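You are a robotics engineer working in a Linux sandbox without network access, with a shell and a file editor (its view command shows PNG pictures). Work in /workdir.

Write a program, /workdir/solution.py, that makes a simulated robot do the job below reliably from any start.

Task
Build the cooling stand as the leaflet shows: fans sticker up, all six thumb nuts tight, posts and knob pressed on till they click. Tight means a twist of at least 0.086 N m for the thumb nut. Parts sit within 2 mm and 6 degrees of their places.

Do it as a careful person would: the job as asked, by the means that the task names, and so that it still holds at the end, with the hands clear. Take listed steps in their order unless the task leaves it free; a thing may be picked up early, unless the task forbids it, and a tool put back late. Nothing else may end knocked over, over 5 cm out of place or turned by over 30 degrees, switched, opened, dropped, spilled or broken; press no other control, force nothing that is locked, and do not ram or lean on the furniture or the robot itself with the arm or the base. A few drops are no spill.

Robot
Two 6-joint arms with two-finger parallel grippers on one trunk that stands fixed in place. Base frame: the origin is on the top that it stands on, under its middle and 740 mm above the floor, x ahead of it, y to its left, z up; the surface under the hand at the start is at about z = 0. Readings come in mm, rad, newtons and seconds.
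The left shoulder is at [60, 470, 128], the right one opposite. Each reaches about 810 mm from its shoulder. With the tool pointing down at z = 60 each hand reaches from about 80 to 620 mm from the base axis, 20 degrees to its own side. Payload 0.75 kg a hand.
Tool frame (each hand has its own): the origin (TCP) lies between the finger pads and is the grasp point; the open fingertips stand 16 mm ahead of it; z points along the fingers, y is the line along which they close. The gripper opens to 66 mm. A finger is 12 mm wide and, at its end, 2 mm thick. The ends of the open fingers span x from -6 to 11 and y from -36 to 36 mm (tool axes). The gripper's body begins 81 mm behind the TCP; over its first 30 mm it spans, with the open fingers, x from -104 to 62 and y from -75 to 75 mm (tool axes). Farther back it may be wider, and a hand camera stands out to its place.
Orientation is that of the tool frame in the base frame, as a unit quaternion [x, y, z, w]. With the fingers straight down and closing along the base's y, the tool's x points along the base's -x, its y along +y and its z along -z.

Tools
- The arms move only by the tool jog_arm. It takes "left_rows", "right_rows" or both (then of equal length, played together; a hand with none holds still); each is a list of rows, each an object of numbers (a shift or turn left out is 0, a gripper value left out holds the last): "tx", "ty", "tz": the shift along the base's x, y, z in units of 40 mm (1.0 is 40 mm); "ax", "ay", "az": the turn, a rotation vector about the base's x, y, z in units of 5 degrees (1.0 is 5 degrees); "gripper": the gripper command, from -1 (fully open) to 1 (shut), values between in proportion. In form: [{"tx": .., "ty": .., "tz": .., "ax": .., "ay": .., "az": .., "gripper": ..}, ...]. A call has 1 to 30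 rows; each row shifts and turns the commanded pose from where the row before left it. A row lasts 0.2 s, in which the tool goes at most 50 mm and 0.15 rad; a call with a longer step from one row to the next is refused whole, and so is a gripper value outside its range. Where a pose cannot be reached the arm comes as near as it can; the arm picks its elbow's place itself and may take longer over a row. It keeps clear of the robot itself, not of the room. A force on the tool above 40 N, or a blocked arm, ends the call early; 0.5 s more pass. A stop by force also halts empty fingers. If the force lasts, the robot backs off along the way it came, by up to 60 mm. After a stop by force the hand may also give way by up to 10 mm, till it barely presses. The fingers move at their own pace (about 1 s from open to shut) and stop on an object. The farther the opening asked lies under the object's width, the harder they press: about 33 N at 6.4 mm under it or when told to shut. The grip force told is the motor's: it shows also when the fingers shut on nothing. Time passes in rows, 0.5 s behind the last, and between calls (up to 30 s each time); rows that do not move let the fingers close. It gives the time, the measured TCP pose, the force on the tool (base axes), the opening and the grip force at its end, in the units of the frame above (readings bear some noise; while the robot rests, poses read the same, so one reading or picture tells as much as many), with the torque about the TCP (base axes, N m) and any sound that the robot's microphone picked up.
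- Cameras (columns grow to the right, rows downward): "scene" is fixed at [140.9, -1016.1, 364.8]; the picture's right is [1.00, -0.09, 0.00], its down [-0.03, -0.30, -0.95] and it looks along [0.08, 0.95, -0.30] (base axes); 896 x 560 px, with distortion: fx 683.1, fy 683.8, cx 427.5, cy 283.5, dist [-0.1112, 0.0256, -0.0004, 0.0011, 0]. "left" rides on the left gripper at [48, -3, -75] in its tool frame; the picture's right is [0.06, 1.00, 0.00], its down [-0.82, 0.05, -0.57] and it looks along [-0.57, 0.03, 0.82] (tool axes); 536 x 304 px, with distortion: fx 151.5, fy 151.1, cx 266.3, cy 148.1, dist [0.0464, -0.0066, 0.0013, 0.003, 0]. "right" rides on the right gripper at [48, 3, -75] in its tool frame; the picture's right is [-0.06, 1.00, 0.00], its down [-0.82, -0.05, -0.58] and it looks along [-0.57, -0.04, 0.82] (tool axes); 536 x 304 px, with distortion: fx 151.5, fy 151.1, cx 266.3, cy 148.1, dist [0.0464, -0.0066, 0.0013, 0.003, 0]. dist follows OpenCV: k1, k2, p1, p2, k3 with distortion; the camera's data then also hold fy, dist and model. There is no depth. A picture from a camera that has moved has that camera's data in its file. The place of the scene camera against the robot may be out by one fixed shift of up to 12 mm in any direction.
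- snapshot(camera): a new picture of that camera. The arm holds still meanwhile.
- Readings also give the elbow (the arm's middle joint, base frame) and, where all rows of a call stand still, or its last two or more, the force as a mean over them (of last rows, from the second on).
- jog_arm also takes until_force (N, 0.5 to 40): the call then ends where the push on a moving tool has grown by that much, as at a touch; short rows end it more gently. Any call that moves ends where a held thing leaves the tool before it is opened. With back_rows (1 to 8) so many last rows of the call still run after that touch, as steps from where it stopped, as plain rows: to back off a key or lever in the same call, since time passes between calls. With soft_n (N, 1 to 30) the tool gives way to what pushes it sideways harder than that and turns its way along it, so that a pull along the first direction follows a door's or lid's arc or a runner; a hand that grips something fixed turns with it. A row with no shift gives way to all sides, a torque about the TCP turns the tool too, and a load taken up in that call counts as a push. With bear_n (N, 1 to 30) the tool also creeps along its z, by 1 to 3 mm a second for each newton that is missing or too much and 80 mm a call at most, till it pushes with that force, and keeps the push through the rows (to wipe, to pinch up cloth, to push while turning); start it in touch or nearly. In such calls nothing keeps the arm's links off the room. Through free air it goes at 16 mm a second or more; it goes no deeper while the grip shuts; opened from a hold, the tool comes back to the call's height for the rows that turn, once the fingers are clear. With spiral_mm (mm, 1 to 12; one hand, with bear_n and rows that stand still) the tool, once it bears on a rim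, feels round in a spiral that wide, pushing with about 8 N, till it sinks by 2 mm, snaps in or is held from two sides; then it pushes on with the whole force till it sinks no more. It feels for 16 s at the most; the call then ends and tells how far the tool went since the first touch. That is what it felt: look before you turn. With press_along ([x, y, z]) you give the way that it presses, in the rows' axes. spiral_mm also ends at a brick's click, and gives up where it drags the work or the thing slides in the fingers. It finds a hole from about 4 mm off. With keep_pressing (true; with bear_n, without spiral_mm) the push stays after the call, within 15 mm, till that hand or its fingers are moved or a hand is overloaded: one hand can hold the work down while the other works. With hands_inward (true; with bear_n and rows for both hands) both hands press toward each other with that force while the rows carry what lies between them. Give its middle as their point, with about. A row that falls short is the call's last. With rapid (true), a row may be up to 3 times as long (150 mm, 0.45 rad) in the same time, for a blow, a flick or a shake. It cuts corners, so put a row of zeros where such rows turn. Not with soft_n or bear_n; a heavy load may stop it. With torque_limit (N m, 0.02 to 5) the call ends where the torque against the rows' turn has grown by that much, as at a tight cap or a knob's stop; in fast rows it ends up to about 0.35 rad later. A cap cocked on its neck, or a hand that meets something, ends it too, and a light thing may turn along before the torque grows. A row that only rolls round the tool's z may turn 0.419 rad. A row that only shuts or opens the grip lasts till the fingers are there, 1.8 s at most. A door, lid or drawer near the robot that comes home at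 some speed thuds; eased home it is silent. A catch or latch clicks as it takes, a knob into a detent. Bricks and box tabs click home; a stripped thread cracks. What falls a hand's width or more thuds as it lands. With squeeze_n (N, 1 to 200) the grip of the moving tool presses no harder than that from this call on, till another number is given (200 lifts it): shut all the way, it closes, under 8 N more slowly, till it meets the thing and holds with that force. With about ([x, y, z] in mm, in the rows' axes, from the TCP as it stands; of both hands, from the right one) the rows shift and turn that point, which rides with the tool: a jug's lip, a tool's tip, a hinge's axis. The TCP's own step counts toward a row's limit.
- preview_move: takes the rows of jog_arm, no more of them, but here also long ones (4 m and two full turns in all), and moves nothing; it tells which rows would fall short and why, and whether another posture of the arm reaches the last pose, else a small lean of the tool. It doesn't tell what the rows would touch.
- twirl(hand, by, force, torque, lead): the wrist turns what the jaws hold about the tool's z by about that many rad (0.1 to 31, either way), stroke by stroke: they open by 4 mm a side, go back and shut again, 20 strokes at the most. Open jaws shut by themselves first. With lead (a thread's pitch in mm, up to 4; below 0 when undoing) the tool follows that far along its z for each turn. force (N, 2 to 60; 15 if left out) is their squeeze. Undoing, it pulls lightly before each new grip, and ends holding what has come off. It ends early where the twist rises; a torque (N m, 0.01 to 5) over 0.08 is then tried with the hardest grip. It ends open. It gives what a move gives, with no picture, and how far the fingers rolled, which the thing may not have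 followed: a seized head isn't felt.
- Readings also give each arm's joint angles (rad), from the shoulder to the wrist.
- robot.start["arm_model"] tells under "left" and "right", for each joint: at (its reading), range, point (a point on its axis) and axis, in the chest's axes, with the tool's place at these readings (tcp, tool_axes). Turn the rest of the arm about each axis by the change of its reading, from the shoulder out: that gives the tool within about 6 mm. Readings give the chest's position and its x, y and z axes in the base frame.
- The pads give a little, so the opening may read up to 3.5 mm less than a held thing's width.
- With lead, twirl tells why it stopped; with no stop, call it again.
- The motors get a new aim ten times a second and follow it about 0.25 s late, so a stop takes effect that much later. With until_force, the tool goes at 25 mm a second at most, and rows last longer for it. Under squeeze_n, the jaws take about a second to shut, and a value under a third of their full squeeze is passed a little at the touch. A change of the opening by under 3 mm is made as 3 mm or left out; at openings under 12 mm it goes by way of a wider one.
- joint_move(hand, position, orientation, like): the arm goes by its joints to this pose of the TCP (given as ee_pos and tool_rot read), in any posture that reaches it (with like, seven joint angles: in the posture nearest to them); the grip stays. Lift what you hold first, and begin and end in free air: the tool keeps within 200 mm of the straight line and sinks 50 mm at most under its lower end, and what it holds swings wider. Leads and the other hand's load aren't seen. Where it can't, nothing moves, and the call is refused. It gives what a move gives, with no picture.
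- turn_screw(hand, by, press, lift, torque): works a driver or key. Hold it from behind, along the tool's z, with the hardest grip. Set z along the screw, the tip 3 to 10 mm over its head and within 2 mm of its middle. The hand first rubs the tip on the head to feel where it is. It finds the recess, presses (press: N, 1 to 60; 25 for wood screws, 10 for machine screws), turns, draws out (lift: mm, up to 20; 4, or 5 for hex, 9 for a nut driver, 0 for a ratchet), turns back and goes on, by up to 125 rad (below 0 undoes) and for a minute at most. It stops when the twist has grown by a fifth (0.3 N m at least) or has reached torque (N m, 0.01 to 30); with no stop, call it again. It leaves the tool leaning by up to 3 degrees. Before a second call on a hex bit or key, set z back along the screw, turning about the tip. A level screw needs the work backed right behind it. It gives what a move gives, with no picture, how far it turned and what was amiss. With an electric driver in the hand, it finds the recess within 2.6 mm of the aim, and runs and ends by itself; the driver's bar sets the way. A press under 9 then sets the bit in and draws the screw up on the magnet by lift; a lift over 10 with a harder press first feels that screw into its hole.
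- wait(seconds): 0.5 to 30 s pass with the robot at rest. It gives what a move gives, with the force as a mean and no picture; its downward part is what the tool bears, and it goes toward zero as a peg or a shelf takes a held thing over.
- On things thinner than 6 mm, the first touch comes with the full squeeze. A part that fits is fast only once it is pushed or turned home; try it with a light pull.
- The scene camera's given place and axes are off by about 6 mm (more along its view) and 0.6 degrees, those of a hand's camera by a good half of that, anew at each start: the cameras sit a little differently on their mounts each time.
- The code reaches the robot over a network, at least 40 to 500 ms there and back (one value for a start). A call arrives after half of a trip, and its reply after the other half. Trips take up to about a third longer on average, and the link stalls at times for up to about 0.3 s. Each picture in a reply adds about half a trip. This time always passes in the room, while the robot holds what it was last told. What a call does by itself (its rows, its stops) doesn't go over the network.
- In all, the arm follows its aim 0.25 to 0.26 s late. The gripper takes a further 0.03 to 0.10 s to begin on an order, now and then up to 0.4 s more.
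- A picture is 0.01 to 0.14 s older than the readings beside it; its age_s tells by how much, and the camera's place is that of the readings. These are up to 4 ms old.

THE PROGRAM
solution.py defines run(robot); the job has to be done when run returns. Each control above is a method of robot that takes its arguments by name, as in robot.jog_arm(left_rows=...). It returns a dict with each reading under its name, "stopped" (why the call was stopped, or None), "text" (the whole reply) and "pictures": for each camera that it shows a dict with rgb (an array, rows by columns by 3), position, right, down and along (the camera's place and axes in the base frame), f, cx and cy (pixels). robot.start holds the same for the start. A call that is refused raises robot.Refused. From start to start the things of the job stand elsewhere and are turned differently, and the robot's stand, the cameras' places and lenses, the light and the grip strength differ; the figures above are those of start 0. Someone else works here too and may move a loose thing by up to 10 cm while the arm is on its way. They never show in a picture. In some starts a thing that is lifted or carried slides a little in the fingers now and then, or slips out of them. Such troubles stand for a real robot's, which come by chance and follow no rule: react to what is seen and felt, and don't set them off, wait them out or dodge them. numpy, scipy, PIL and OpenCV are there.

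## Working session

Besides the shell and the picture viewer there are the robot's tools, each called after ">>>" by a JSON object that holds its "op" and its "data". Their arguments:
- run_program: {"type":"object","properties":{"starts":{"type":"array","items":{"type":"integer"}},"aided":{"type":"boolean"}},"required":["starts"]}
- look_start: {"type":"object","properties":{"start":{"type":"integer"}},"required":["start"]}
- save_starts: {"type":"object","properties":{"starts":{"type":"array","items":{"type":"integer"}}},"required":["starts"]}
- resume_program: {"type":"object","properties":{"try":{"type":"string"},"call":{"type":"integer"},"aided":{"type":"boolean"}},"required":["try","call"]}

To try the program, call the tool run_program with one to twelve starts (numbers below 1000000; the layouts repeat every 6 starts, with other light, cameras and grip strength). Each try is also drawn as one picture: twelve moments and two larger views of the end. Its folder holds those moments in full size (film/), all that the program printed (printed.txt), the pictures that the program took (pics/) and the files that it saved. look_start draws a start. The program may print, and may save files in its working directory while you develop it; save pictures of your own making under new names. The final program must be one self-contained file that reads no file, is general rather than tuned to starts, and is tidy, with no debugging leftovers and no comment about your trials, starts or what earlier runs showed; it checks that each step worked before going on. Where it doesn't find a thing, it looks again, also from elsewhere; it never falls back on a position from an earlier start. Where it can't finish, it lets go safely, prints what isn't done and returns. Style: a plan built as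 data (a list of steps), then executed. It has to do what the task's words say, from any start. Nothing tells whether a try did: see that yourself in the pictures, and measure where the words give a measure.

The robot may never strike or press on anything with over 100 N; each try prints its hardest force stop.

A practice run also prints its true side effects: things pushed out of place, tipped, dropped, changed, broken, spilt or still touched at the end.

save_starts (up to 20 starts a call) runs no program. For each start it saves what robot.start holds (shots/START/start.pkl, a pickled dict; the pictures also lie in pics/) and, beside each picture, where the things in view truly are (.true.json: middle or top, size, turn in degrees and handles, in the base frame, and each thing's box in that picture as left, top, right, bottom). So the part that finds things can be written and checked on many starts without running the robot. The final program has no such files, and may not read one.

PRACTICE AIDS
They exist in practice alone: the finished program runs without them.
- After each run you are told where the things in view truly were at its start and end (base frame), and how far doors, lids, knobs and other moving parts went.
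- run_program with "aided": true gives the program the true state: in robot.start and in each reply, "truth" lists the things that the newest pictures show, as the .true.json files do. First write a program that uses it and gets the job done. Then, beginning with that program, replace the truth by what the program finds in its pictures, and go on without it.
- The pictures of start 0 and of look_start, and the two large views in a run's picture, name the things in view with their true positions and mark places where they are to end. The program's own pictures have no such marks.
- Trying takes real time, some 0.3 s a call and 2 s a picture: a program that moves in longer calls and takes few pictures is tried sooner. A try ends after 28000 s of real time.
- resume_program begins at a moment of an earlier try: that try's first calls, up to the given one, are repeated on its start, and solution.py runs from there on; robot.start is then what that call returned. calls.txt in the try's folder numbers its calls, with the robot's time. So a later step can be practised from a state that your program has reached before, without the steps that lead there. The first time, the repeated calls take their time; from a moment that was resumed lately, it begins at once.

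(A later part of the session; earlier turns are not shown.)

View /workdir/v/a.png

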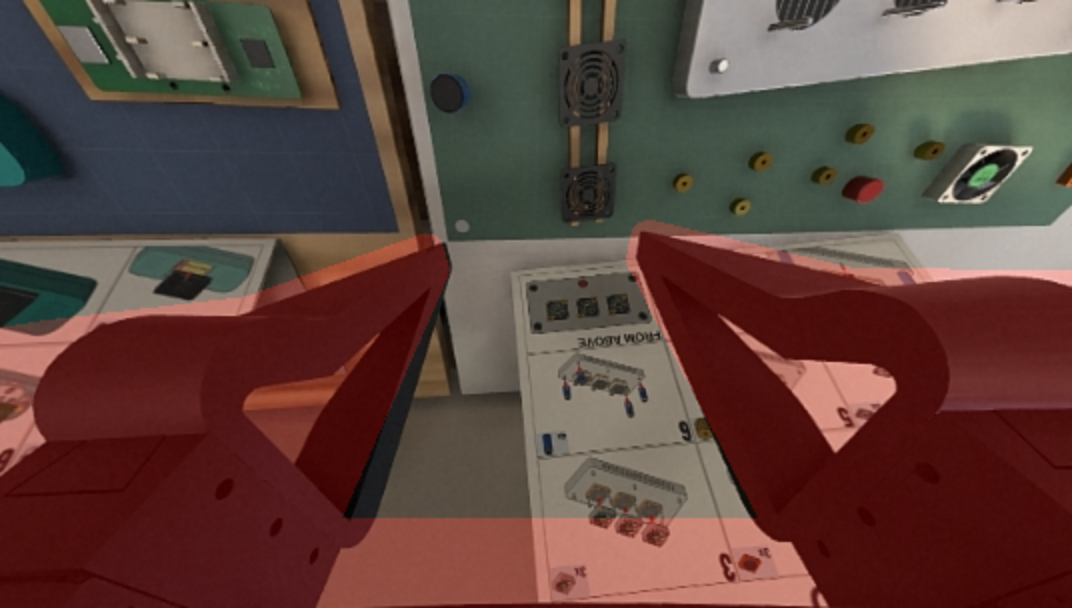

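>>> {"op": "run_program", "data": {"starts": [20,21,22,23,24,25], "aided": true}}

```text
start 20: the program ran to its end; ended at 174 s after 99 calls; force stops 0; side effects: none; picture: runs/008_start20/film.png
truly, at the start (base frame, mm): cooling stand base middle [224.0, -214.0, 31.0], turned -114.0 degrees; dust filter middle [226.0, 117.0, 4.0], turned -113.0 degrees; white fan middle [169.0, -1.0, 8.0], turned -70.0 degrees; finger guard middle [251.0, -436.0, 11.0], turned -89.0 degrees; dust filter middle [306.0, 90.0, 4.0], turned -90.0 degrees; white fan middle [280.0, -3.0, 8.0], turned -110.0 degrees; finger guard middle [333.0, -435.0, 11.0], turned -89.0 degrees; dust filter middle [398.0, 94.0, 4.0], turned -67.0 degrees; white fan middle [402.0, 0.0, 8.0], turned -80.0 degrees; finger guard middle [415.0, -434.0, 11.0], turned -89.0 degrees; thumb nut middle [435.0, -149.0, 6.0], turned 110.0 degrees; thumb nut middle [452.0, -238.0, 6.0], turned 88.0 degrees; thumb nut middle [390.0, -130.0, 6.0], turned 100.0 degrees; thumb nut middle [406.0, -192.0, 6.0], turned 102.0 degrees; thumb nut middle [403.0, -256.0, 6.0], turned 105.0 degrees; thumb nut middle [409.0, -315.0, 6.0], turned 128.0 degrees
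truly, at the end (base frame, mm): cooling stand base middle [224.0, -214.0, 31.0], turned -114.0 degrees; dust filter middle [226.0, 117.0, 4.0], turned -113.0 degrees; white fan middle [169.0, -1.0, 8.0], turned -70.0 degrees; finger guard middle [251.0, -436.0, 11.0], turned -89.0 degrees; dust filter middle [306.0, 90.0, 4.0], turned -90.0 degrees; white fan middle [280.0, -3.0, 8.0], turned -110.0 degrees; finger guard middle [333.0, -435.0, 11.0], turned -89.0 degrees; dust filter middle [398.0, 94.0, 4.0], turned -67.0 degrees; white fan middle [402.0, 0.0, 8.0], turned -80.0 degrees; finger guard middle [415.0, -434.0, 11.0], turned -89.0 degrees; thumb nut middle [435.0, -149.0, 6.0], turned 110.0 degrees; thumb nut middle [452.0, -238.0, 6.0], turned 88.0 degrees; thumb nut middle [390.0, -130.0, 6.0], turned 100.0 degrees; thumb nut middle [406.0, -192.0, 6.0], turned 102.0 degrees; thumb nut middle [403.0, -256.0, 6.0], turned 105.0 degrees; thumb nut middle [409.0, -315.0, 6.0], turned 128.0 degrees
d by [-0.087, 0.244, -0.017] rad about the base axes)", 'right hand would fall short': "row 1 (row 1: the arm would meet the robot's body; short by 18.0 mm and 0.0 rad; no clear posture reaches the last pose from here; it does with the tool turned by [-0.087, 0.244, -0.017] rad about the base axes)", 'truth': [{'name': 'cooling stand base', 'centre': [224.0, -214.0, 31.0], 'size': [290.0, 140.0, 62.0], 'yaw': -114.0, 'tilt': 0, 'foot_top_z': [0.0, 62.0]}, {'name': 'dust filter', 'centre': [226.0, 117.0, 4.0], 'size': [50.0, 50.0, 8.0], 'yaw': -113.0, 'tilt': 0, 'foot_top_z': [0.0, 8.0]}, {'name': 'white fan', 'centre': [169.0, -1.0, 8.0], 'size': [50.0, 50.0, 15.0], 'yaw': -70.0, 'tilt': 0, 'foot_top_z': [0.0, 15.0]}, {'name': 'finger guard', 'centre': [251.0, -436.0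, 11.0], 'size': [50.0, 50.0, 3.0], 'yaw': -89.0, 'tilt': 0, 'foot_top_z': [9.0, 12.0]}, {'name': 'dust filter', 'centre': [306.0, 90.0, 4.0], 'size': [50.0, 50.0, 8.0], 'yaw': -90.0, 'tilt': 0, 'foot_top_z': [0.0, 8.0]}, {'name': 'white fan', 'centre': [280.0, -3.0, 8.0], 'size': [50.0, 50.0, 15.0], 'yaw': -110.0, 'tilt': 0, 'foot_top_z': [0.0, 15.0]}, {'name': 'finger guard', 'centre': [333.0, -435.0, 11.0], 'size': [50.0, 50.0, 3.0], 'yaw': -89.0, 'tilt': 0, 'foot_top_z': [9.0, 12.0]}, {'name': 'dust filter', 'centre': [398.0, 94.0, 4.0], 'size': [50.0, 50.0, 8.0], 'yaw': -67.0, 'tilt': 0, 'foot_top_z': [0.0, 8.0]}, {'name': 'white fan', 'centre': [402.0, 0.0, 8.0], 'size': [50.0, 50.0, 15.0], 'yaw': -80.0, 'tilt': 0, 'foot_top_z': [0.0, 15.0]}, {'name': 'finger guard', 'centre': [415.0, -434.0, 11.0], 'size': [50.0, 50.0, 3.0], 'yaw': -89.0, 'tilt': 0, 'foot_top_z': [9.0, 12.0]}, {'name': 'thumb nut', 'centre': [435.0, -149.0, 6.0], 'size': [15.0, 14.0, 12.0], 'yaw': 110.0, 'tilt': 0, 'foot_top_z': [0.0, 12.0]}, {'name': 'thumb nut', 'centre': [452.0, -238.0, 6.0], 'size': [15.0, 14.0, 12.0], 'yaw': 88.0, 'tilt': 0, 'foot_top_z': [0.0, 12.0]}, {'name': 'thumb nut', 'centre': [390.0, -130.0, 6.0], 'size': [15.0, 14.0, 12.0], 'yaw': 100.0, 'tilt': 0, 'foot_top_z': [0.0, 12.0]}, {'name': 'thumb nut', 'centre': [406.0, -192.0, 6.0], 'size': [15.0, 14.0, 12.0], 'yaw': 102.0, 'tilt': 0, 'foot_top_z': [0.0, 12.0]}, {'name': 'thumb nut', 'centre': [403.0, -256.0, 6.0], 'size': [15.0, 14.0, 12.0], 'yaw': 105.0, 'tilt': 0, 'foot_top_z': [0.0, 12.0]}, {'name': 'thumb nut', 'centre': [409.0, -315.0, 6.0], 'size': [15.0, 14.0, 12.0], 'yaw': 128.0, 'tilt': 0, 'foot_top_z': [0.0, 12.0]}], 'pictures': {}}

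start 21: the program ran to its end; ended at 136 s after 99 calls; force stops 0; side effects: none; picture: runs/008_start21/film.png
truly, at the start (base frame, mm): cooling stand base middle [241.0, -199.0, 31.0], turned -90.0 degrees; dust filter middle [115.0, -49.0, 4.0], turned -105.0 degrees; white fan middle [110.0, -134.0, 8.0], turned -82.0 degrees; finger guard middle [179.0, -389.0, 11.0], turned -95.0 degrees; dust filter middle [203.0, 118.0, 4.0], turned -91.0 degrees; white fan middle [275.0, 5.0, 8.0], turned -96.0 degrees; finger guard middle [260.0, -395.0, 11.0], turned -95.0 degrees; dust filter middle [472.0, 73.0, 4.0], turned -76.0 degrees; white fan middle [387.0, -6.0, 8.0], turned -94.0 degrees; finger guard middle [342.0, -402.0, 11.0], turned -95.0 degrees; thumb nut middle [403.0, -90.0, 6.0], turned 92.0 degrees; thumb nut middle [345.0, -140.0, 6.0], turned 78.0 degrees; thumb nut middle [351.0, -187.0, 6.0], turned 97.0 degrees; thumb nut middle [347.0, -268.0, 6.0], turned 122.0 degrees; thumb nut middle [415.0, -300.0, 6.0], turned 104.0 degrees; thumb nut middle [395.0, -208.0, 6.0], turned 99.0 degrees
truly, at the end (base frame, mm): cooling stand base middle [241.0, -199.0, 31.0], turned -90.0 degrees; dust filter middle [115.0, -49.0, 4.0], turned -105.0 degrees; white fan middle [110.0, -134.0, 8.0], turned -82.0 degrees; finger guard middle [179.0, -389.0, 11.0], turned -95.0 degrees; dust filter middle [203.0, 118.0, 4.0], turned -91.0 degrees; white fan middle [273.0, 6.0, 8.0], turned -96.0 degrees; finger guard middle [260.0, -395.0, 11.0], turned -95.0 degrees; dust filter middle [472.0, 73.0, 4.0], turned -76.0 degrees; white fan middle [387.0, -6.0, 8.0], turned -94.0 degrees; finger guard middle [342.0, -402.0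, 11.0], turned -95.0 degrees; thumb nut middle [401.0, -93.0, 7.0], turned -6.0 degrees; thumb nut middle [345.0, -140.0, 6.0], turned 78.0 degrees; thumb nut middle [351.0, -187.0, 6.0], turned 97.0 degrees; thumb nut middle [347.0, -268.0, 6.0], turned 122.0 degrees; thumb nut middle [415.0, -300.0, 6.0], turned 104.0 degrees; thumb nut middle [395.0, -208.0, 6.0], turned 99.0 degrees
.23] 1.42 8
white fan [ 41.05 -19.82 -45.54] 6.12 8
finger guard [-25.63  -0.38  22.72] 1.53 8
thumb nut [ 32.02 -12.59 -48.65] 3.07 8
thumb nut [-2.67 -8.66 -0.12] 0.78 8
66 66.0; 50 49.9; 35 35.0; 20 20.1; 10 9.9; 0 0.0; {'stopped': None, 'text': 'every row is in reach', 'every row is in reach': '', 'truth': [{'name': 'cooling stand base', 'centre': [241.0, -199.0, 31.0], 'size': [290.0, 140.0, 62.0], 'yaw': -90.0, 'tilt': 0, 'foot_top_z': [0.0, 62.0]}, {'name': 'dust filter', 'centre': [115.0, -49.0, 4.0], 'size': [50.0, 50.0, 8.0], 'yaw': -105.0, 'tilt': 0, 'foot_top_z': [0.0, 8.0]}, {'name': 'white fan', 'centre': [110.0, -134.0, 8.0], 'size': [50.0, 50.0, 15.0], 'yaw': -82.0, 'tilt': 0, 'foot_top_z': [0.0, 15.0]}, {'name': 'finger guard', 'centre': [179.0, -389.0, 11.0], 'size': [50.0, 50.0, 3.0], 'yaw': -95.0, 'tilt': 0, 'foot_top_z': [9.0, 12.0]}, {'name': 'dust filter', 'centre': [203.0, 118.0, 4.0], 'size': [50.0, 50.0, 8.0], 'yaw': -91.0, 'tilt': 0, 'foot_top_z': [0.0, 8.0]}, {'name': 'white fan', 'centre': [273.0, 6.0, 8.0], 'size': [50.0, 50.0, 15.0], 'yaw': -96.0, 'tilt': 0, 'foot_top_z': [0.0, 15.0]}, {'name': 'finger guard', 'centre': [260.0, -395.0, 11.0], 'size': [50.0, 50.0, 3.0], 'yaw': -95.0, 'tilt': 0, 'foot_top_z': [9.0, 12.0]}, {'name': 'dust filter', 'centre': [472.0, 73.0, 4.0], 'size': [50.0, 50.0, 8.0], 'yaw': -76.0, 'tilt': 0, 'foot_top_z': [0.0, 8.0]}, {'name':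 'white fan', 'centre': [387.0, -6.0, 8.0], 'size': [50.0, 50.0, 15.0], 'yaw': -94.0, 'tilt': 0, 'foot_top_z': [0.0, 15.0]}, {'name': 'finger guard', 'centre': [342.0, -402.0, 11.0], 'size': [50.0, 50.0, 3.0], 'yaw': -95.0, 'tilt': 0, 'foot_top_z': [9.0, 12.0]}, {'name': 'thumb nut', 'centre': [401.0, -93.0, 7.0], 'size': [15.0, 14.0, 12.0], 'yaw': -6.0, 'tilt': 90, 'foot_top_z': [-2.0, 16.0]}, {'name': 'thumb nut', 'centre': [345.0, -140.0, 6.0], 'size': [15.0, 14.0, 12.0], 'yaw': 78.0, 'tilt': 0, 'foot_top_z': [0.0, 12.0]}, {'name': 'thumb nut', 'centre': [351.0, -187.0, 6.0], 'size': [15.0, 14.0, 12.0], 'yaw': 97.0, 'tilt': 0, 'foot_top_z': [0.0, 12.0]}, {'name': 'thumb nut', 'centre': [347.0, -268.0, 6.0], 'size': [15.0, 14.0, 12.0], 'yaw': 122.0, 'tilt': 0, 'foot_top_z': [0.0, 12.0]}, {'name': 'thumb nut', 'centre': [415.0, -300.0, 6.0], 'size': [15.0, 14.0, 12.0], 'yaw': 104.0, 'tilt': 0, 'foot_top_z': [0.0, 12.0]}, {'name': 'thumb nut', 'centre': [395.0, -208.0, 6.0], 'size': [15.0, 14.0, 12.0], 'yaw': 99.0, 'tilt': 0, 'foot_top_z': [0.0, 12.0]}], 'pictures': {}}

start 22: the program ran to its end; ended at 117 s after 79 calls; force stops 0; side effects: none; picture: runs/008_start22/film.png
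truly, at the start (base frame, mm): cooling stand base middle [248.0, -216.0, 31.0], turned -105.0 degrees; dust filter middle [151.0, 81.0, 4.0], turned -91.0 degrees; white fan middle [202.0, -13.0, 8.0], turned -84.0 degrees; finger guard middle [222.0, -420.0, 11.0], turned -94.0 degrees; dust filter middle [297.0, 93.0, 4.0], turned -76.0 degrees; white fan middle [279.0, 3.0, 8.0], turned -103.0 degrees; finger guard middle [304.0, -425.0, 11.0], turned -94.0 degrees; dust filter middle [435.0, 99.0, 4.0], turned -89.0 degrees; white fan middle [412.0, 1.0, 8.0], turned -78.0 degrees; finger guard middle [386.0, -431.0, 11.0], turned -94.0 degrees; thumb nut middle [434.0, -220.0, 6.0], turned 65.0 degrees; thumb nut middle [386.0, -138.0, 6.0], turned 104.0 degrees; thumb nut middle [388.0, -203.0, 6.0], turned 91.0 degrees; thumb nut middle [422.0, -281.0, 6.0], turned 82.0 degrees; thumb nut middle [386.0, -289.0, 6.0], turned 92.0 degrees; thumb nut middle [419.0, -331.0, 6.0], turned 111.0 degrees
truly, at the end (base frame, mm): cooling stand base middle [248.0, -216.0, 31.0], turned -105.0 degrees; dust filter middle [151.0, 81.0, 4.0], turned -91.0 degrees; white fan middle [202.0, -13.0, 8.0], turned -84.0 degrees; finger guard middle [222.0, -420.0, 11.0], turned -94.0 degrees; dust filter middle [297.0, 93.0, 4.0], turned -76.0 degrees; white fan middle [279.0, 3.0, 8.0], turned -103.0 degrees; finger guard middle [304.0, -425.0, 11.0], turned -94.0 degrees; dust filter middle [435.0, 99.0, 4.0], turned -89.0 degrees; white fan middle [412.0, 1.0, 8.0], turned -78.0 degrees; finger guard middle [386.0, -431.0, 11.0], turned -94.0 degrees; thumb nut middle [434.0, -220.0, 6.0], turned 65.0 degrees; thumb nut middle [386.0, -138.0, 6.0], turned 104.0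 degrees; thumb nut middle [388.0, -203.0, 6.0], turned 91.0 degrees; thumb nut middle [422.0, -281.0, 6.0], turned 82.0 degrees; thumb nut middle [386.0, -289.0, 6.0], turned 92.0 degrees; thumb nut middle [419.0, -331.0, 6.0], turned 111.0 degrees
turned by [-0.262, 0.052, -0.035] rad about the base axes)", 'right hand would fall short': "row 1 (row 1: the arm would meet the robot's body; short by 17.0 mm and 0.0 rad; no clear posture reaches the last pose from here; it does with the tool turned by [-0.262, 0.052, -0.035] rad about the base axes)", 'truth': [{'name': 'cooling stand base', 'centre': [248.0, -216.0, 31.0], 'size': [290.0, 140.0, 62.0], 'yaw': -105.0, 'tilt': 0, 'foot_top_z': [0.0, 62.0]}, {'name': 'dust filter', 'centre': [151.0, 81.0, 4.0], 'size': [50.0, 50.0, 8.0], 'yaw': -91.0, 'tilt': 0, 'foot_top_z': [0.0, 8.0]}, {'name': 'white fan', 'centre': [202.0, -13.0, 8.0], 'size': [50.0, 50.0, 15.0], 'yaw': -84.0, 'tilt': 0, 'foot_top_z': [0.0, 15.0]}, {'name': 'finger guard', 'centre': [222.0, -420.0, 11.0], 'size': [50.0, 50.0, 3.0], 'yaw': -94.0, 'tilt': 0, 'foot_top_z': [9.0, 12.0]}, {'name': 'dust filter', 'centre': [297.0, 93.0, 4.0], 'size': [50.0, 50.0, 8.0], 'yaw': -76.0, 'tilt': 0, 'foot_top_z': [0.0, 8.0]}, {'name': 'white fan', 'centre': [279.0, 3.0, 8.0], 'size': [50.0, 50.0, 15.0], 'yaw': -103.0, 'tilt': 0, 'foot_top_z': [0.0, 15.0]}, {'name': 'finger guard', 'centre': [304.0, -425.0, 11.0], 'size': [50.0, 50.0, 3.0], 'yaw': -94.0, 'tilt': 0, 'foot_top_z': [9.0, 12.0]}, {'name': 'dust filter', 'centre': [435.0, 99.0, 4.0], 'size': [50.0, 50.0, 8.0], 'yaw': -89.0, 'tilt': 0, 'foot_top_z': [0.0, 8.0]}, {'name': 'white fan', 'centre': [412.0, 1.0, 8.0], 'size': [50.0, 50.0, 15.0], 'yaw': -78.0, 'tilt': 0, 'foot_top_z': [0.0, 15.0]}, {'name': 'finger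 guard', 'centre': [386.0, -431.0, 11.0], 'size': [50.0, 50.0, 3.0], 'yaw': -94.0, 'tilt': 0, 'foot_top_z': [9.0, 12.0]}, {'name': 'thumb nut', 'centre': [434.0, -220.0, 6.0], 'size': [15.0, 14.0, 12.0], 'yaw': 65.0, 'tilt': 0, 'foot_top_z': [0.0, 12.0]}, {'name': 'thumb nut', 'centre': [386.0, -138.0, 6.0], 'size': [15.0, 14.0, 12.0], 'yaw': 104.0, 'tilt': 0, 'foot_top_z': [0.0, 12.0]}, {'name': 'thumb nut', 'centre': [388.0, -203.0, 6.0], 'size': [15.0, 14.0, 12.0], 'yaw': 91.0, 'tilt': 0, 'foot_top_z': [0.0, 12.0]}, {'name': 'thumb nut', 'centre': [422.0, -281.0, 6.0], 'size': [15.0, 14.0, 12.0], 'yaw': 82.0, 'tilt': 0, 'foot_top_z': [0.0, 12.0]}, {'name': 'thumb nut', 'centre': [386.0, -289.0, 6.0], 'size': [15.0, 14.0, 12.0], 'yaw': 92.0, 'tilt': 0, 'foot_top_z': [0.0, 12.0]}, {'name': 'thumb nut', 'centre': [419.0, -331.0, 6.0], 'size': [15.0, 14.0, 12.0], 'yaw': 111.0, 'tilt': 0, 'foot_top_z': [0.0, 12.0]}], 'pictures': {}}

start 23: the program ran to its end; ended at 124 s after 84 calls; force stops 0; side effects: none; picture: runs/008_start23/film.png
truly, at the start (base frame, mm): cooling stand base middle [224.0, -209.0, 31.0], turned -68.0 degrees; dust filter middle [226.0, 123.0, 4.0], turned -82.0 degrees; white fan middle [145.0, 2.0, 8.0], turned -95.0 degrees; finger guard middle [261.0, -418.0, 11.0], turned -90.0 degrees; dust filter middle [296.0, 97.0, 4.0], turned -87.0 degrees; white fan middle [313.0, -8.0, 8.0], turned -90.0 degrees; finger guard middle [343.0, -418.0, 11.0], turned -90.0 degrees; dust filter middle [382.0, 123.0, 4.0], turned -77.0 degrees; white fan middle [429.0, 4.0, 8.0], turned -90.0 degrees; finger guard middle [425.0, -418.0, 11.0], turned -90.0 degrees; thumb nut middle [400.0, -47.0, 6.0], turned 59.0 degrees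; thumb nut middle [425.0, -213.0, 6.0], turned 72.0 degrees; thumb nut middle [377.0, -118.0, 6.0], turned 103.0 degrees; thumb nut middle [371.0, -240.0, 6.0], turned 125.0 degrees; thumb nut middle [402.0, -284.0, 6.0], turned 84.0 degrees; thumb nut middle [426.0, -353.0, 6.0], turned 55.0 degrees
truly, at the end (base frame, mm): cooling stand base middle [224.0, -209.0, 31.0], turned -68.0 degrees; dust filter middle [226.0, 123.0, 4.0], turned -82.0 degrees; white fan middle [145.0, 2.0, 8.0], turned -95.0 degrees; finger guard middle [261.0, -418.0, 11.0], turned -90.0 degrees; dust filter middle [296.0, 97.0, 4.0], turned -87.0 degrees; white fan middle [368.0, 48.0, 8.0], turned -88.0 degrees; finger guard middle [343.0, -418.0, 11.0], turned -90.0 degrees; dust filter middle [382.0, 123.0, 4.0], turned -77.0 degrees; white fan middle [429.0, 4.0, 8.0], turned -90.0 degrees; finger guard middle [425.0, -418.0, 11.0], turned -90.0 degrees; thumb nut middle [400.0, -47.0, 6.0], turned 59.0 degrees; thumb nut middle [425.0, -213.0, 6.0], turned 72.0 degrees; thumb nut middle [377.0, -118.0, 6.0], turned 103.0 degrees; thumb nut middle [371.0, -240.0, 6.0], turned 125.0 degrees; thumb nut middle [402.0, -284.0, 6.0], turned 84.0 degrees; thumb nut middle [426.0, -353.0, 6.0], turned 55.0 degrees
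all short: row 1 (row 1: the arm would meet the robot's body; short by 44.0 mm and 0.0 rad; no clear posture reaches the last pose from here)", 'right hand would fall short': "row 1 (row 1: the arm would meet the robot's body; short by 44.0 mm and 0.0 rad; no clear posture reaches the last pose from here)", 'truth': [{'name': 'cooling stand base', 'centre': [224.0, -209.0, 31.0], 'size': [290.0, 140.0, 62.0], 'yaw': -68.0, 'tilt': 0, 'foot_top_z': [0.0, 62.0]}, {'name': 'dust filter', 'centre': [226.0, 123.0, 4.0], 'size': [50.0, 50.0, 8.0], 'yaw': -82.0, 'tilt': 0, 'foot_top_z': [0.0, 8.0]}, {'name': 'white fan', 'centre': [145.0, 2.0, 8.0], 'size': [50.0, 50.0, 15.0], 'yaw': -95.0, 'tilt': 0, 'foot_top_z': [0.0, 15.0]}, {'name': 'finger guard', 'centre': [261.0, -418.0, 11.0], 'size': [50.0, 50.0, 3.0], 'yaw': -90.0, 'tilt': 0, 'foot_top_z': [9.0, 12.0]}, {'name': 'dust filter', 'centre': [296.0, 97.0, 4.0], 'size': [50.0, 50.0, 8.0], 'yaw': -87.0, 'tilt': 0, 'foot_top_z': [0.0, 8.0]}, {'name': 'white fan', 'centre': [368.0, 48.0, 8.0], 'size': [50.0, 50.0, 15.0], 'yaw': -88.0, 'tilt': 0, 'foot_top_z': [0.0, 15.0]}, {'name': 'finger guard', 'centre': [343.0, -418.0, 11.0], 'size': [50.0, 50.0, 3.0], 'yaw': -90.0, 'tilt': 0, 'foot_top_z': [9.0, 12.0]}, {'name': 'dust filter', 'centre': [382.0, 123.0, 4.0], 'size': [50.0, 50.0, 8.0], 'yaw': -77.0, 'tilt': 0, 'foot_top_z': [0.0, 8.0]}, {'name': 'white fan', 'centre': [429.0, 4.0, 8.0], 'size': [50.0, 50.0, 15.0], 'yaw': -90.0, 'tilt': 0, 'foot_top_z': [0.0, 15.0]}, {'name': 'finger guard', 'centre': [425.0, -418.0, 11.0], 'size': [50.0, 50.0, 3.0], 'yaw': -90.0, 'tilt': 0, 'foot_top_z': [9.0, 12.0]}, {'name': 'thumb nut', 'centre': [400.0, -47.0, 6.0], 'size': [15.0, 14.0, 12.0], 'yaw': 59.0, 'tilt': 0, 'foot_top_z': [0.0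, 12.0]}, {'name': 'thumb nut', 'centre': [425.0, -213.0, 6.0], 'size': [15.0, 14.0, 12.0], 'yaw': 72.0, 'tilt': 0, 'foot_top_z': [0.0, 12.0]}, {'name': 'thumb nut', 'centre': [377.0, -118.0, 6.0], 'size': [15.0, 14.0, 12.0], 'yaw': 103.0, 'tilt': 0, 'foot_top_z': [0.0, 12.0]}, {'name': 'thumb nut', 'centre': [371.0, -240.0, 6.0], 'size': [15.0, 14.0, 12.0], 'yaw': 125.0, 'tilt': 0, 'foot_top_z': [0.0, 12.0]}, {'name': 'thumb nut', 'centre': [402.0, -284.0, 6.0], 'size': [15.0, 14.0, 12.0], 'yaw': 84.0, 'tilt': 0, 'foot_top_z': [0.0, 12.0]}, {'name': 'thumb nut', 'centre': [426.0, -353.0, 6.0], 'size': [15.0, 14.0, 12.0], 'yaw': 55.0, 'tilt': 0, 'foot_top_z': [0.0, 12.0]}], 'pictures': {}}

start 24: the program ran to its end; ended at 138 s after 93 calls; force stops 0; side effects: none; picture: runs/008_start24/film.png
truly, at the start (base frame, mm): cooling stand base middle [274.0, -206.0, 31.0], turned -85.0 degrees; dust filter middle [198.0, 60.0, 4.0], turned -81.0 degrees; white fan middle [104.0, -21.0, 8.0], turned -71.0 degrees; finger guard middle [268.0, -420.0, 11.0], turned -84.0 degrees; dust filter middle [309.0, 107.0, 4.0], turned -69.0 degrees; white fan middle [280.0, 4.0, 8.0], turned -89.0 degrees; finger guard middle [349.0, -411.0, 11.0], turned -84.0 degrees; dust filter middle [406.0, 96.0, 4.0], turned -80.0 degrees; white fan middle [421.0, -31.0, 8.0], turned -92.0 degrees; finger guard middle [431.0, -402.0, 11.0], turned -84.0 degrees; thumb nut middle [419.0, -179.0, 6.0], turned 127.0 degrees; thumb nut middle [399.0, -93.0, 6.0], turned 96.0 degrees; thumb nut middle [384.0, -168.0, 6.0], turned 99.0 degrees; thumb nut middle [405.0, -246.0, 6.0], turned 80.0 degrees; thumb nut middle [447.0, -247.0, 6.0], turned 80.0 degrees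; thumb nut middle [422.0, -313.0, 6.0], turned 66.0 degrees
truly, at the end (base frame, mm): cooling stand base middle [274.0, -206.0, 31.0], turned -85.0 degrees; dust filter middle [198.0, 60.0, 4.0], turned -81.0 degrees; white fan middle [104.0, -21.0, 8.0], turned -71.0 degrees; finger guard middle [268.0, -420.0, 11.0], turned -84.0 degrees; dust filter middle [309.0, 107.0, 4.0], turned -69.0 degrees; white fan middle [280.0, 4.0, 8.0], turned -89.0 degrees; finger guard middle [349.0, -411.0, 11.0], turned -84.0 degrees; dust filter middle [406.0, 96.0, 4.0], turned -80.0 degrees; white fan middle [421.0, -31.0, 8.0], turned -92.0 degrees; finger guard middle [431.0, -402.0, 11.0], turned -84.0 degrees; thumb nut middle [419.0, -179.0, 6.0], turned 127.0 degrees; thumb nut middle [399.0, -93.0, 6.0], turned 96.0 degrees; thumb nut middle [384.0, -168.0, 6.0], turned 99.0 degrees; thumb nut middle [405.0, -246.0, 6.0], turned 80.0 degrees; thumb nut middle [447.0, -247.0, 6.0], turned 80.0 degrees; thumb nut middle [422.0, -313.0, 6.0], turned 66.0 degrees
d [1.18 1.44 3.81] 0.03 7
white fan [-0.52  2.   -4.48] 0.56 8
finger guard [ 3.13 -2.21  3.63] 0.28 4
thumb nut [ 0.38  0.36 -2.93] 0.2 3
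thumb nut [-0.79 -1.9  -0.08] 1.23 8
66 65.9; 50 49.9; 35 35.1; 20 19.9; 10 10.1; 0 0.0; {'stopped': None, 'text': 'every row is in reach', 'every row is in reach': '', 'truth': [{'name': 'cooling stand base', 'centre': [274.0, -206.0, 31.0], 'size': [290.0, 140.0, 62.0], 'yaw': -85.0, 'tilt': 0, 'foot_top_z': [0.0, 62.0]}, {'name': 'dust filter', 'centre': [198.0, 60.0, 4.0], 'size': [50.0, 50.0, 8.0], 'yaw': -81.0, 'tilt': 0, 'foot_top_z': [0.0, 8.0]}, {'name': 'white fan', 'centre': [104.0, -21.0, 8.0], 'size': [50.0, 50.0, 15.0], 'yaw': -71.0, 'tilt': 0, 'foot_top_z': [0.0, 15.0]}, {'name': 'finger guard', 'centre': [268.0, -420.0, 11.0], 'size': [50.0, 50.0, 3.0], 'yaw': -84.0, 'tilt': 0, 'foot_top_z': [9.0, 12.0]}, {'name': 'dust filter', 'centre': [309.0, 107.0, 4.0], 'size': [50.0, 50.0, 8.0], 'yaw': -69.0, 'tilt': 0, 'foot_top_z': [0.0, 8.0]}, {'name': 'white fan', 'centre': [280.0, 4.0, 8.0], 'size': [50.0, 50.0, 15.0], 'yaw': -89.0, 'tilt': 0, 'foot_top_z': [0.0, 15.0]}, {'name': 'finger guard', 'centre': [349.0, -411.0, 11.0], 'size': [50.0, 50.0, 3.0], 'yaw': -84.0, 'tilt': 0, 'foot_top_z': [9.0, 12.0]}, {'name': 'dust filter', 'centre': [406.0, 96.0, 4.0], 'size': [50.0, 50.0, 8.0], 'yaw': -80.0, 'tilt': 0, 'foot_top_z': [0.0, 8.0]}, {'name': 'white fan', 'centre': [421.0, -31.0, 8.0], 'size': [50.0, 50.0, 15.0], 'yaw': -92.0, 'tilt': 0, 'foot_top_z': [0.0, 15.0]}, {'name': 'finger guard', 'centre': [431.0, -402.0, 11.0], 'size': [50.0, 50.0, 3.0], 'yaw': -84.0, 'tilt': 0, 'foot_top_z': [9.0, 12.0]}, {'name': 'thumb nut', 'centre': [419.0, -179.0, 6.0], 'size': [15.0, 14.0, 12.0], 'yaw': 127.0, 'tilt': 0, 'foot_top_z': [0.0, 12.0]}, {'name': 'thumb nut', 'centre': [399.0, -93.0, 6.0], 'size': [15.0, 14.0, 12.0], 'yaw': 96.0, 'tilt': 0, 'foot_top_z': [0.0, 12.0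]}, {'name': 'thumb nut', 'centre': [384.0, -168.0, 6.0], 'size': [15.0, 14.0, 12.0], 'yaw': 99.0, 'tilt': 0, 'foot_top_z': [0.0, 12.0]}, {'name': 'thumb nut', 'centre': [405.0, -246.0, 6.0], 'size': [15.0, 14.0, 12.0], 'yaw': 80.0, 'tilt': 0, 'foot_top_z': [0.0, 12.0]}, {'name': 'thumb nut', 'centre': [447.0, -247.0, 6.0], 'size': [15.0, 14.0, 12.0], 'yaw': 80.0, 'tilt': 0, 'foot_top_z': [0.0, 12.0]}, {'name': 'thumb nut', 'centre': [422.0, -313.0, 6.0], 'size': [15.0, 14.0, 12.0], 'yaw': 66.0, 'tilt': 0, 'foot_top_z': [0.0, 12.0]}], 'pictures': {}}

start 25: the program ran to its end; ended at 133 s after 86 calls; force stops 0; side effects: none; picture: runs/008_start25/film.png
truly, at the start (base frame, mm): cooling stand base middle [258.0, -204.0, 31.0], turned -87.0 degrees; dust filter middle [95.0, -29.0, 4.0], turned -55.0 degrees; white fan middle [179.0, -5.0, 8.0], turned -99.0 degrees; finger guard middle [269.0, -416.0, 11.0], turned -96.0 degrees; dust filter middle [212.0, 108.0, 4.0], turned -75.0 degrees; white fan middle [256.0, -3.0, 8.0], turned -76.0 degrees; finger guard middle [351.0, -425.0, 11.0], turned -96.0 degrees; dust filter middle [308.0, 114.0, 4.0], turned -89.0 degrees; white fan middle [414.0, -20.0, 8.0], turned -74.0 degrees; finger guard middle [432.0, -434.0, 11.0], turned -96.0 degrees; thumb nut middle [312.0, 1.0, 6.0], turned 90.0 degrees; thumb nut middle [434.0, -184.0, 6.0], turned 111.0 degrees; thumb nut middle [367.0, -115.0, 6.0], turned 115.0 degrees; thumb nut middle [431.0, -243.0, 6.0], turned 63.0 degrees; thumb nut middle [377.0, -239.0, 6.0], turned 102.0 degrees; thumb nut middle [393.0, -282.0, 6.0], turned 78.0 degrees
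truly, at the end (base frame, mm): cooling stand base middle [258.0, -204.0, 31.0], turned -87.0 degrees; dust filter middle [95.0, -29.0, 4.0], turned -55.0 degrees; white fan middle [179.0, -5.0, 8.0], turned -99.0 degrees; finger guard middle [269.0, -416.0, 11.0], turned -96.0 degrees; dust filter middle [212.0, 108.0, 4.0], turned -75.0 degrees; white fan middle [256.0, -3.0, 8.0], turned -76.0 degrees; finger guard middle [351.0, -425.0, 11.0], turned -96.0 degrees; dust filter middle [308.0, 114.0, 4.0], turned -89.0 degrees; white fan middle [414.0, -20.0, 8.0], turned -74.0 degrees; finger guard middle [432.0, -434.0, 11.0], turned -96.0 degrees; thumb nut middle [312.0, 1.0, 6.0], turned 90.0 degrees; thumb nut middle [434.0, -184.0, 6.0], turned 111.0 degrees; thumb nut middle [367.0, -115.0, 6.0], turned 115.0 degrees; thumb nut middle [431.0, -243.0, 6.0], turned 63.0 degrees; thumb nut middle [377.0, -239.0, 6.0], turned 102.0 degrees; thumb nut middle [393.0, -282.0, 6.0], turned 78.0 degrees
rd [ 0.32 -1.03  5.16] 0.08 4
white fan [-1.44  0.11 -7.47] 0.33 8
finger guard [0.5  0.18 1.8 ] 0.22 4
thumb nut [-0.51  1.55 -3.87] 1.39 8
thumb nut [0.31 0.45 3.06] 0.36 3
66 66.0; 50 50.0; 35 35.2; 20 20.0; 10 10.0; 0 0.0; {'stopped': None, 'text': 'every row is in reach', 'every row is in reach': '', 'truth': [{'name': 'cooling stand base', 'centre': [258.0, -204.0, 31.0], 'size': [290.0, 140.0, 62.0], 'yaw': -87.0, 'tilt': 0, 'foot_top_z': [0.0, 62.0]}, {'name': 'dust filter', 'centre': [95.0, -29.0, 4.0], 'size': [50.0, 50.0, 8.0], 'yaw': -55.0, 'tilt': 0, 'foot_top_z': [0.0, 8.0]}, {'name': 'white fan', 'centre': [179.0, -5.0, 8.0], 'size': [50.0, 50.0, 15.0], 'yaw': -99.0, 'tilt': 0, 'foot_top_z': [0.0, 15.0]}, {'name': 'finger guard', 'centre': [269.0, -416.0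, 11.0], 'size': [50.0, 50.0, 3.0], 'yaw': -96.0, 'tilt': 0, 'foot_top_z': [9.0, 12.0]}, {'name': 'dust filter', 'centre': [212.0, 108.0, 4.0], 'size': [50.0, 50.0, 8.0], 'yaw': -75.0, 'tilt': 0, 'foot_top_z': [0.0, 8.0]}, {'name': 'white fan', 'centre': [256.0, -3.0, 8.0], 'size': [50.0, 50.0, 15.0], 'yaw': -76.0, 'tilt': 0, 'foot_top_z': [0.0, 15.0]}, {'name': 'finger guard', 'centre': [351.0, -425.0, 11.0], 'size': [50.0, 50.0, 3.0], 'yaw': -96.0, 'tilt': 0, 'foot_top_z': [9.0, 12.0]}, {'name': 'dust filter', 'centre': [308.0, 114.0, 4.0], 'size': [50.0, 50.0, 8.0], 'yaw': -89.0, 'tilt': 0, 'foot_top_z': [0.0, 8.0]}, {'name': 'white fan', 'centre': [414.0, -20.0, 8.0], 'size': [50.0, 50.0, 15.0], 'yaw': -74.0, 'tilt': 0, 'foot_top_z': [0.0, 15.0]}, {'name': 'finger guard', 'centre': [432.0, -434.0, 11.0], 'size': [50.0, 50.0, 3.0], 'yaw': -96.0, 'tilt': 0, 'foot_top_z': [9.0, 12.0]}, {'name': 'thumb nut', 'centre': [312.0, 1.0, 6.0], 'size': [15.0, 14.0, 12.0], 'yaw': 90.0, 'tilt': 0, 'foot_top_z': [0.0, 12.0]}, {'name': 'thumb nut', 'centre': [434.0, -184.0, 6.0], 'size': [15.0, 14.0, 12.0], 'yaw': 111.0, 'tilt': 0, 'foot_top_z': [0.0, 12.0]}, {'name': 'thumb nut', 'centre': [367.0, -115.0, 6.0], 'size': [15.0, 14.0, 12.0], 'yaw': 115.0, 'tilt': 0, 'foot_top_z': [0.0, 12.0]}, {'name': 'thumb nut', 'centre': [431.0, -243.0, 6.0], 'size': [15.0, 14.0, 12.0], 'yaw': 63.0, 'tilt': 0, 'foot_top_z': [0.0, 12.0]}, {'name': 'thumb nut', 'centre': [377.0, -239.0, 6.0], 'size': [15.0, 14.0, 12.0], 'yaw': 102.0, 'tilt': 0, 'foot_top_z': [0.0, 12.0]}, {'name': 'thumb nut', 'centre': [393.0, -282.0, 6.0], 'size': [15.0, 14.0, 12.0], 'yaw': 78.0, 'tilt': 0, 'foot_top_z': [0.0, 12.0]}], 'pictures': {}}
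```

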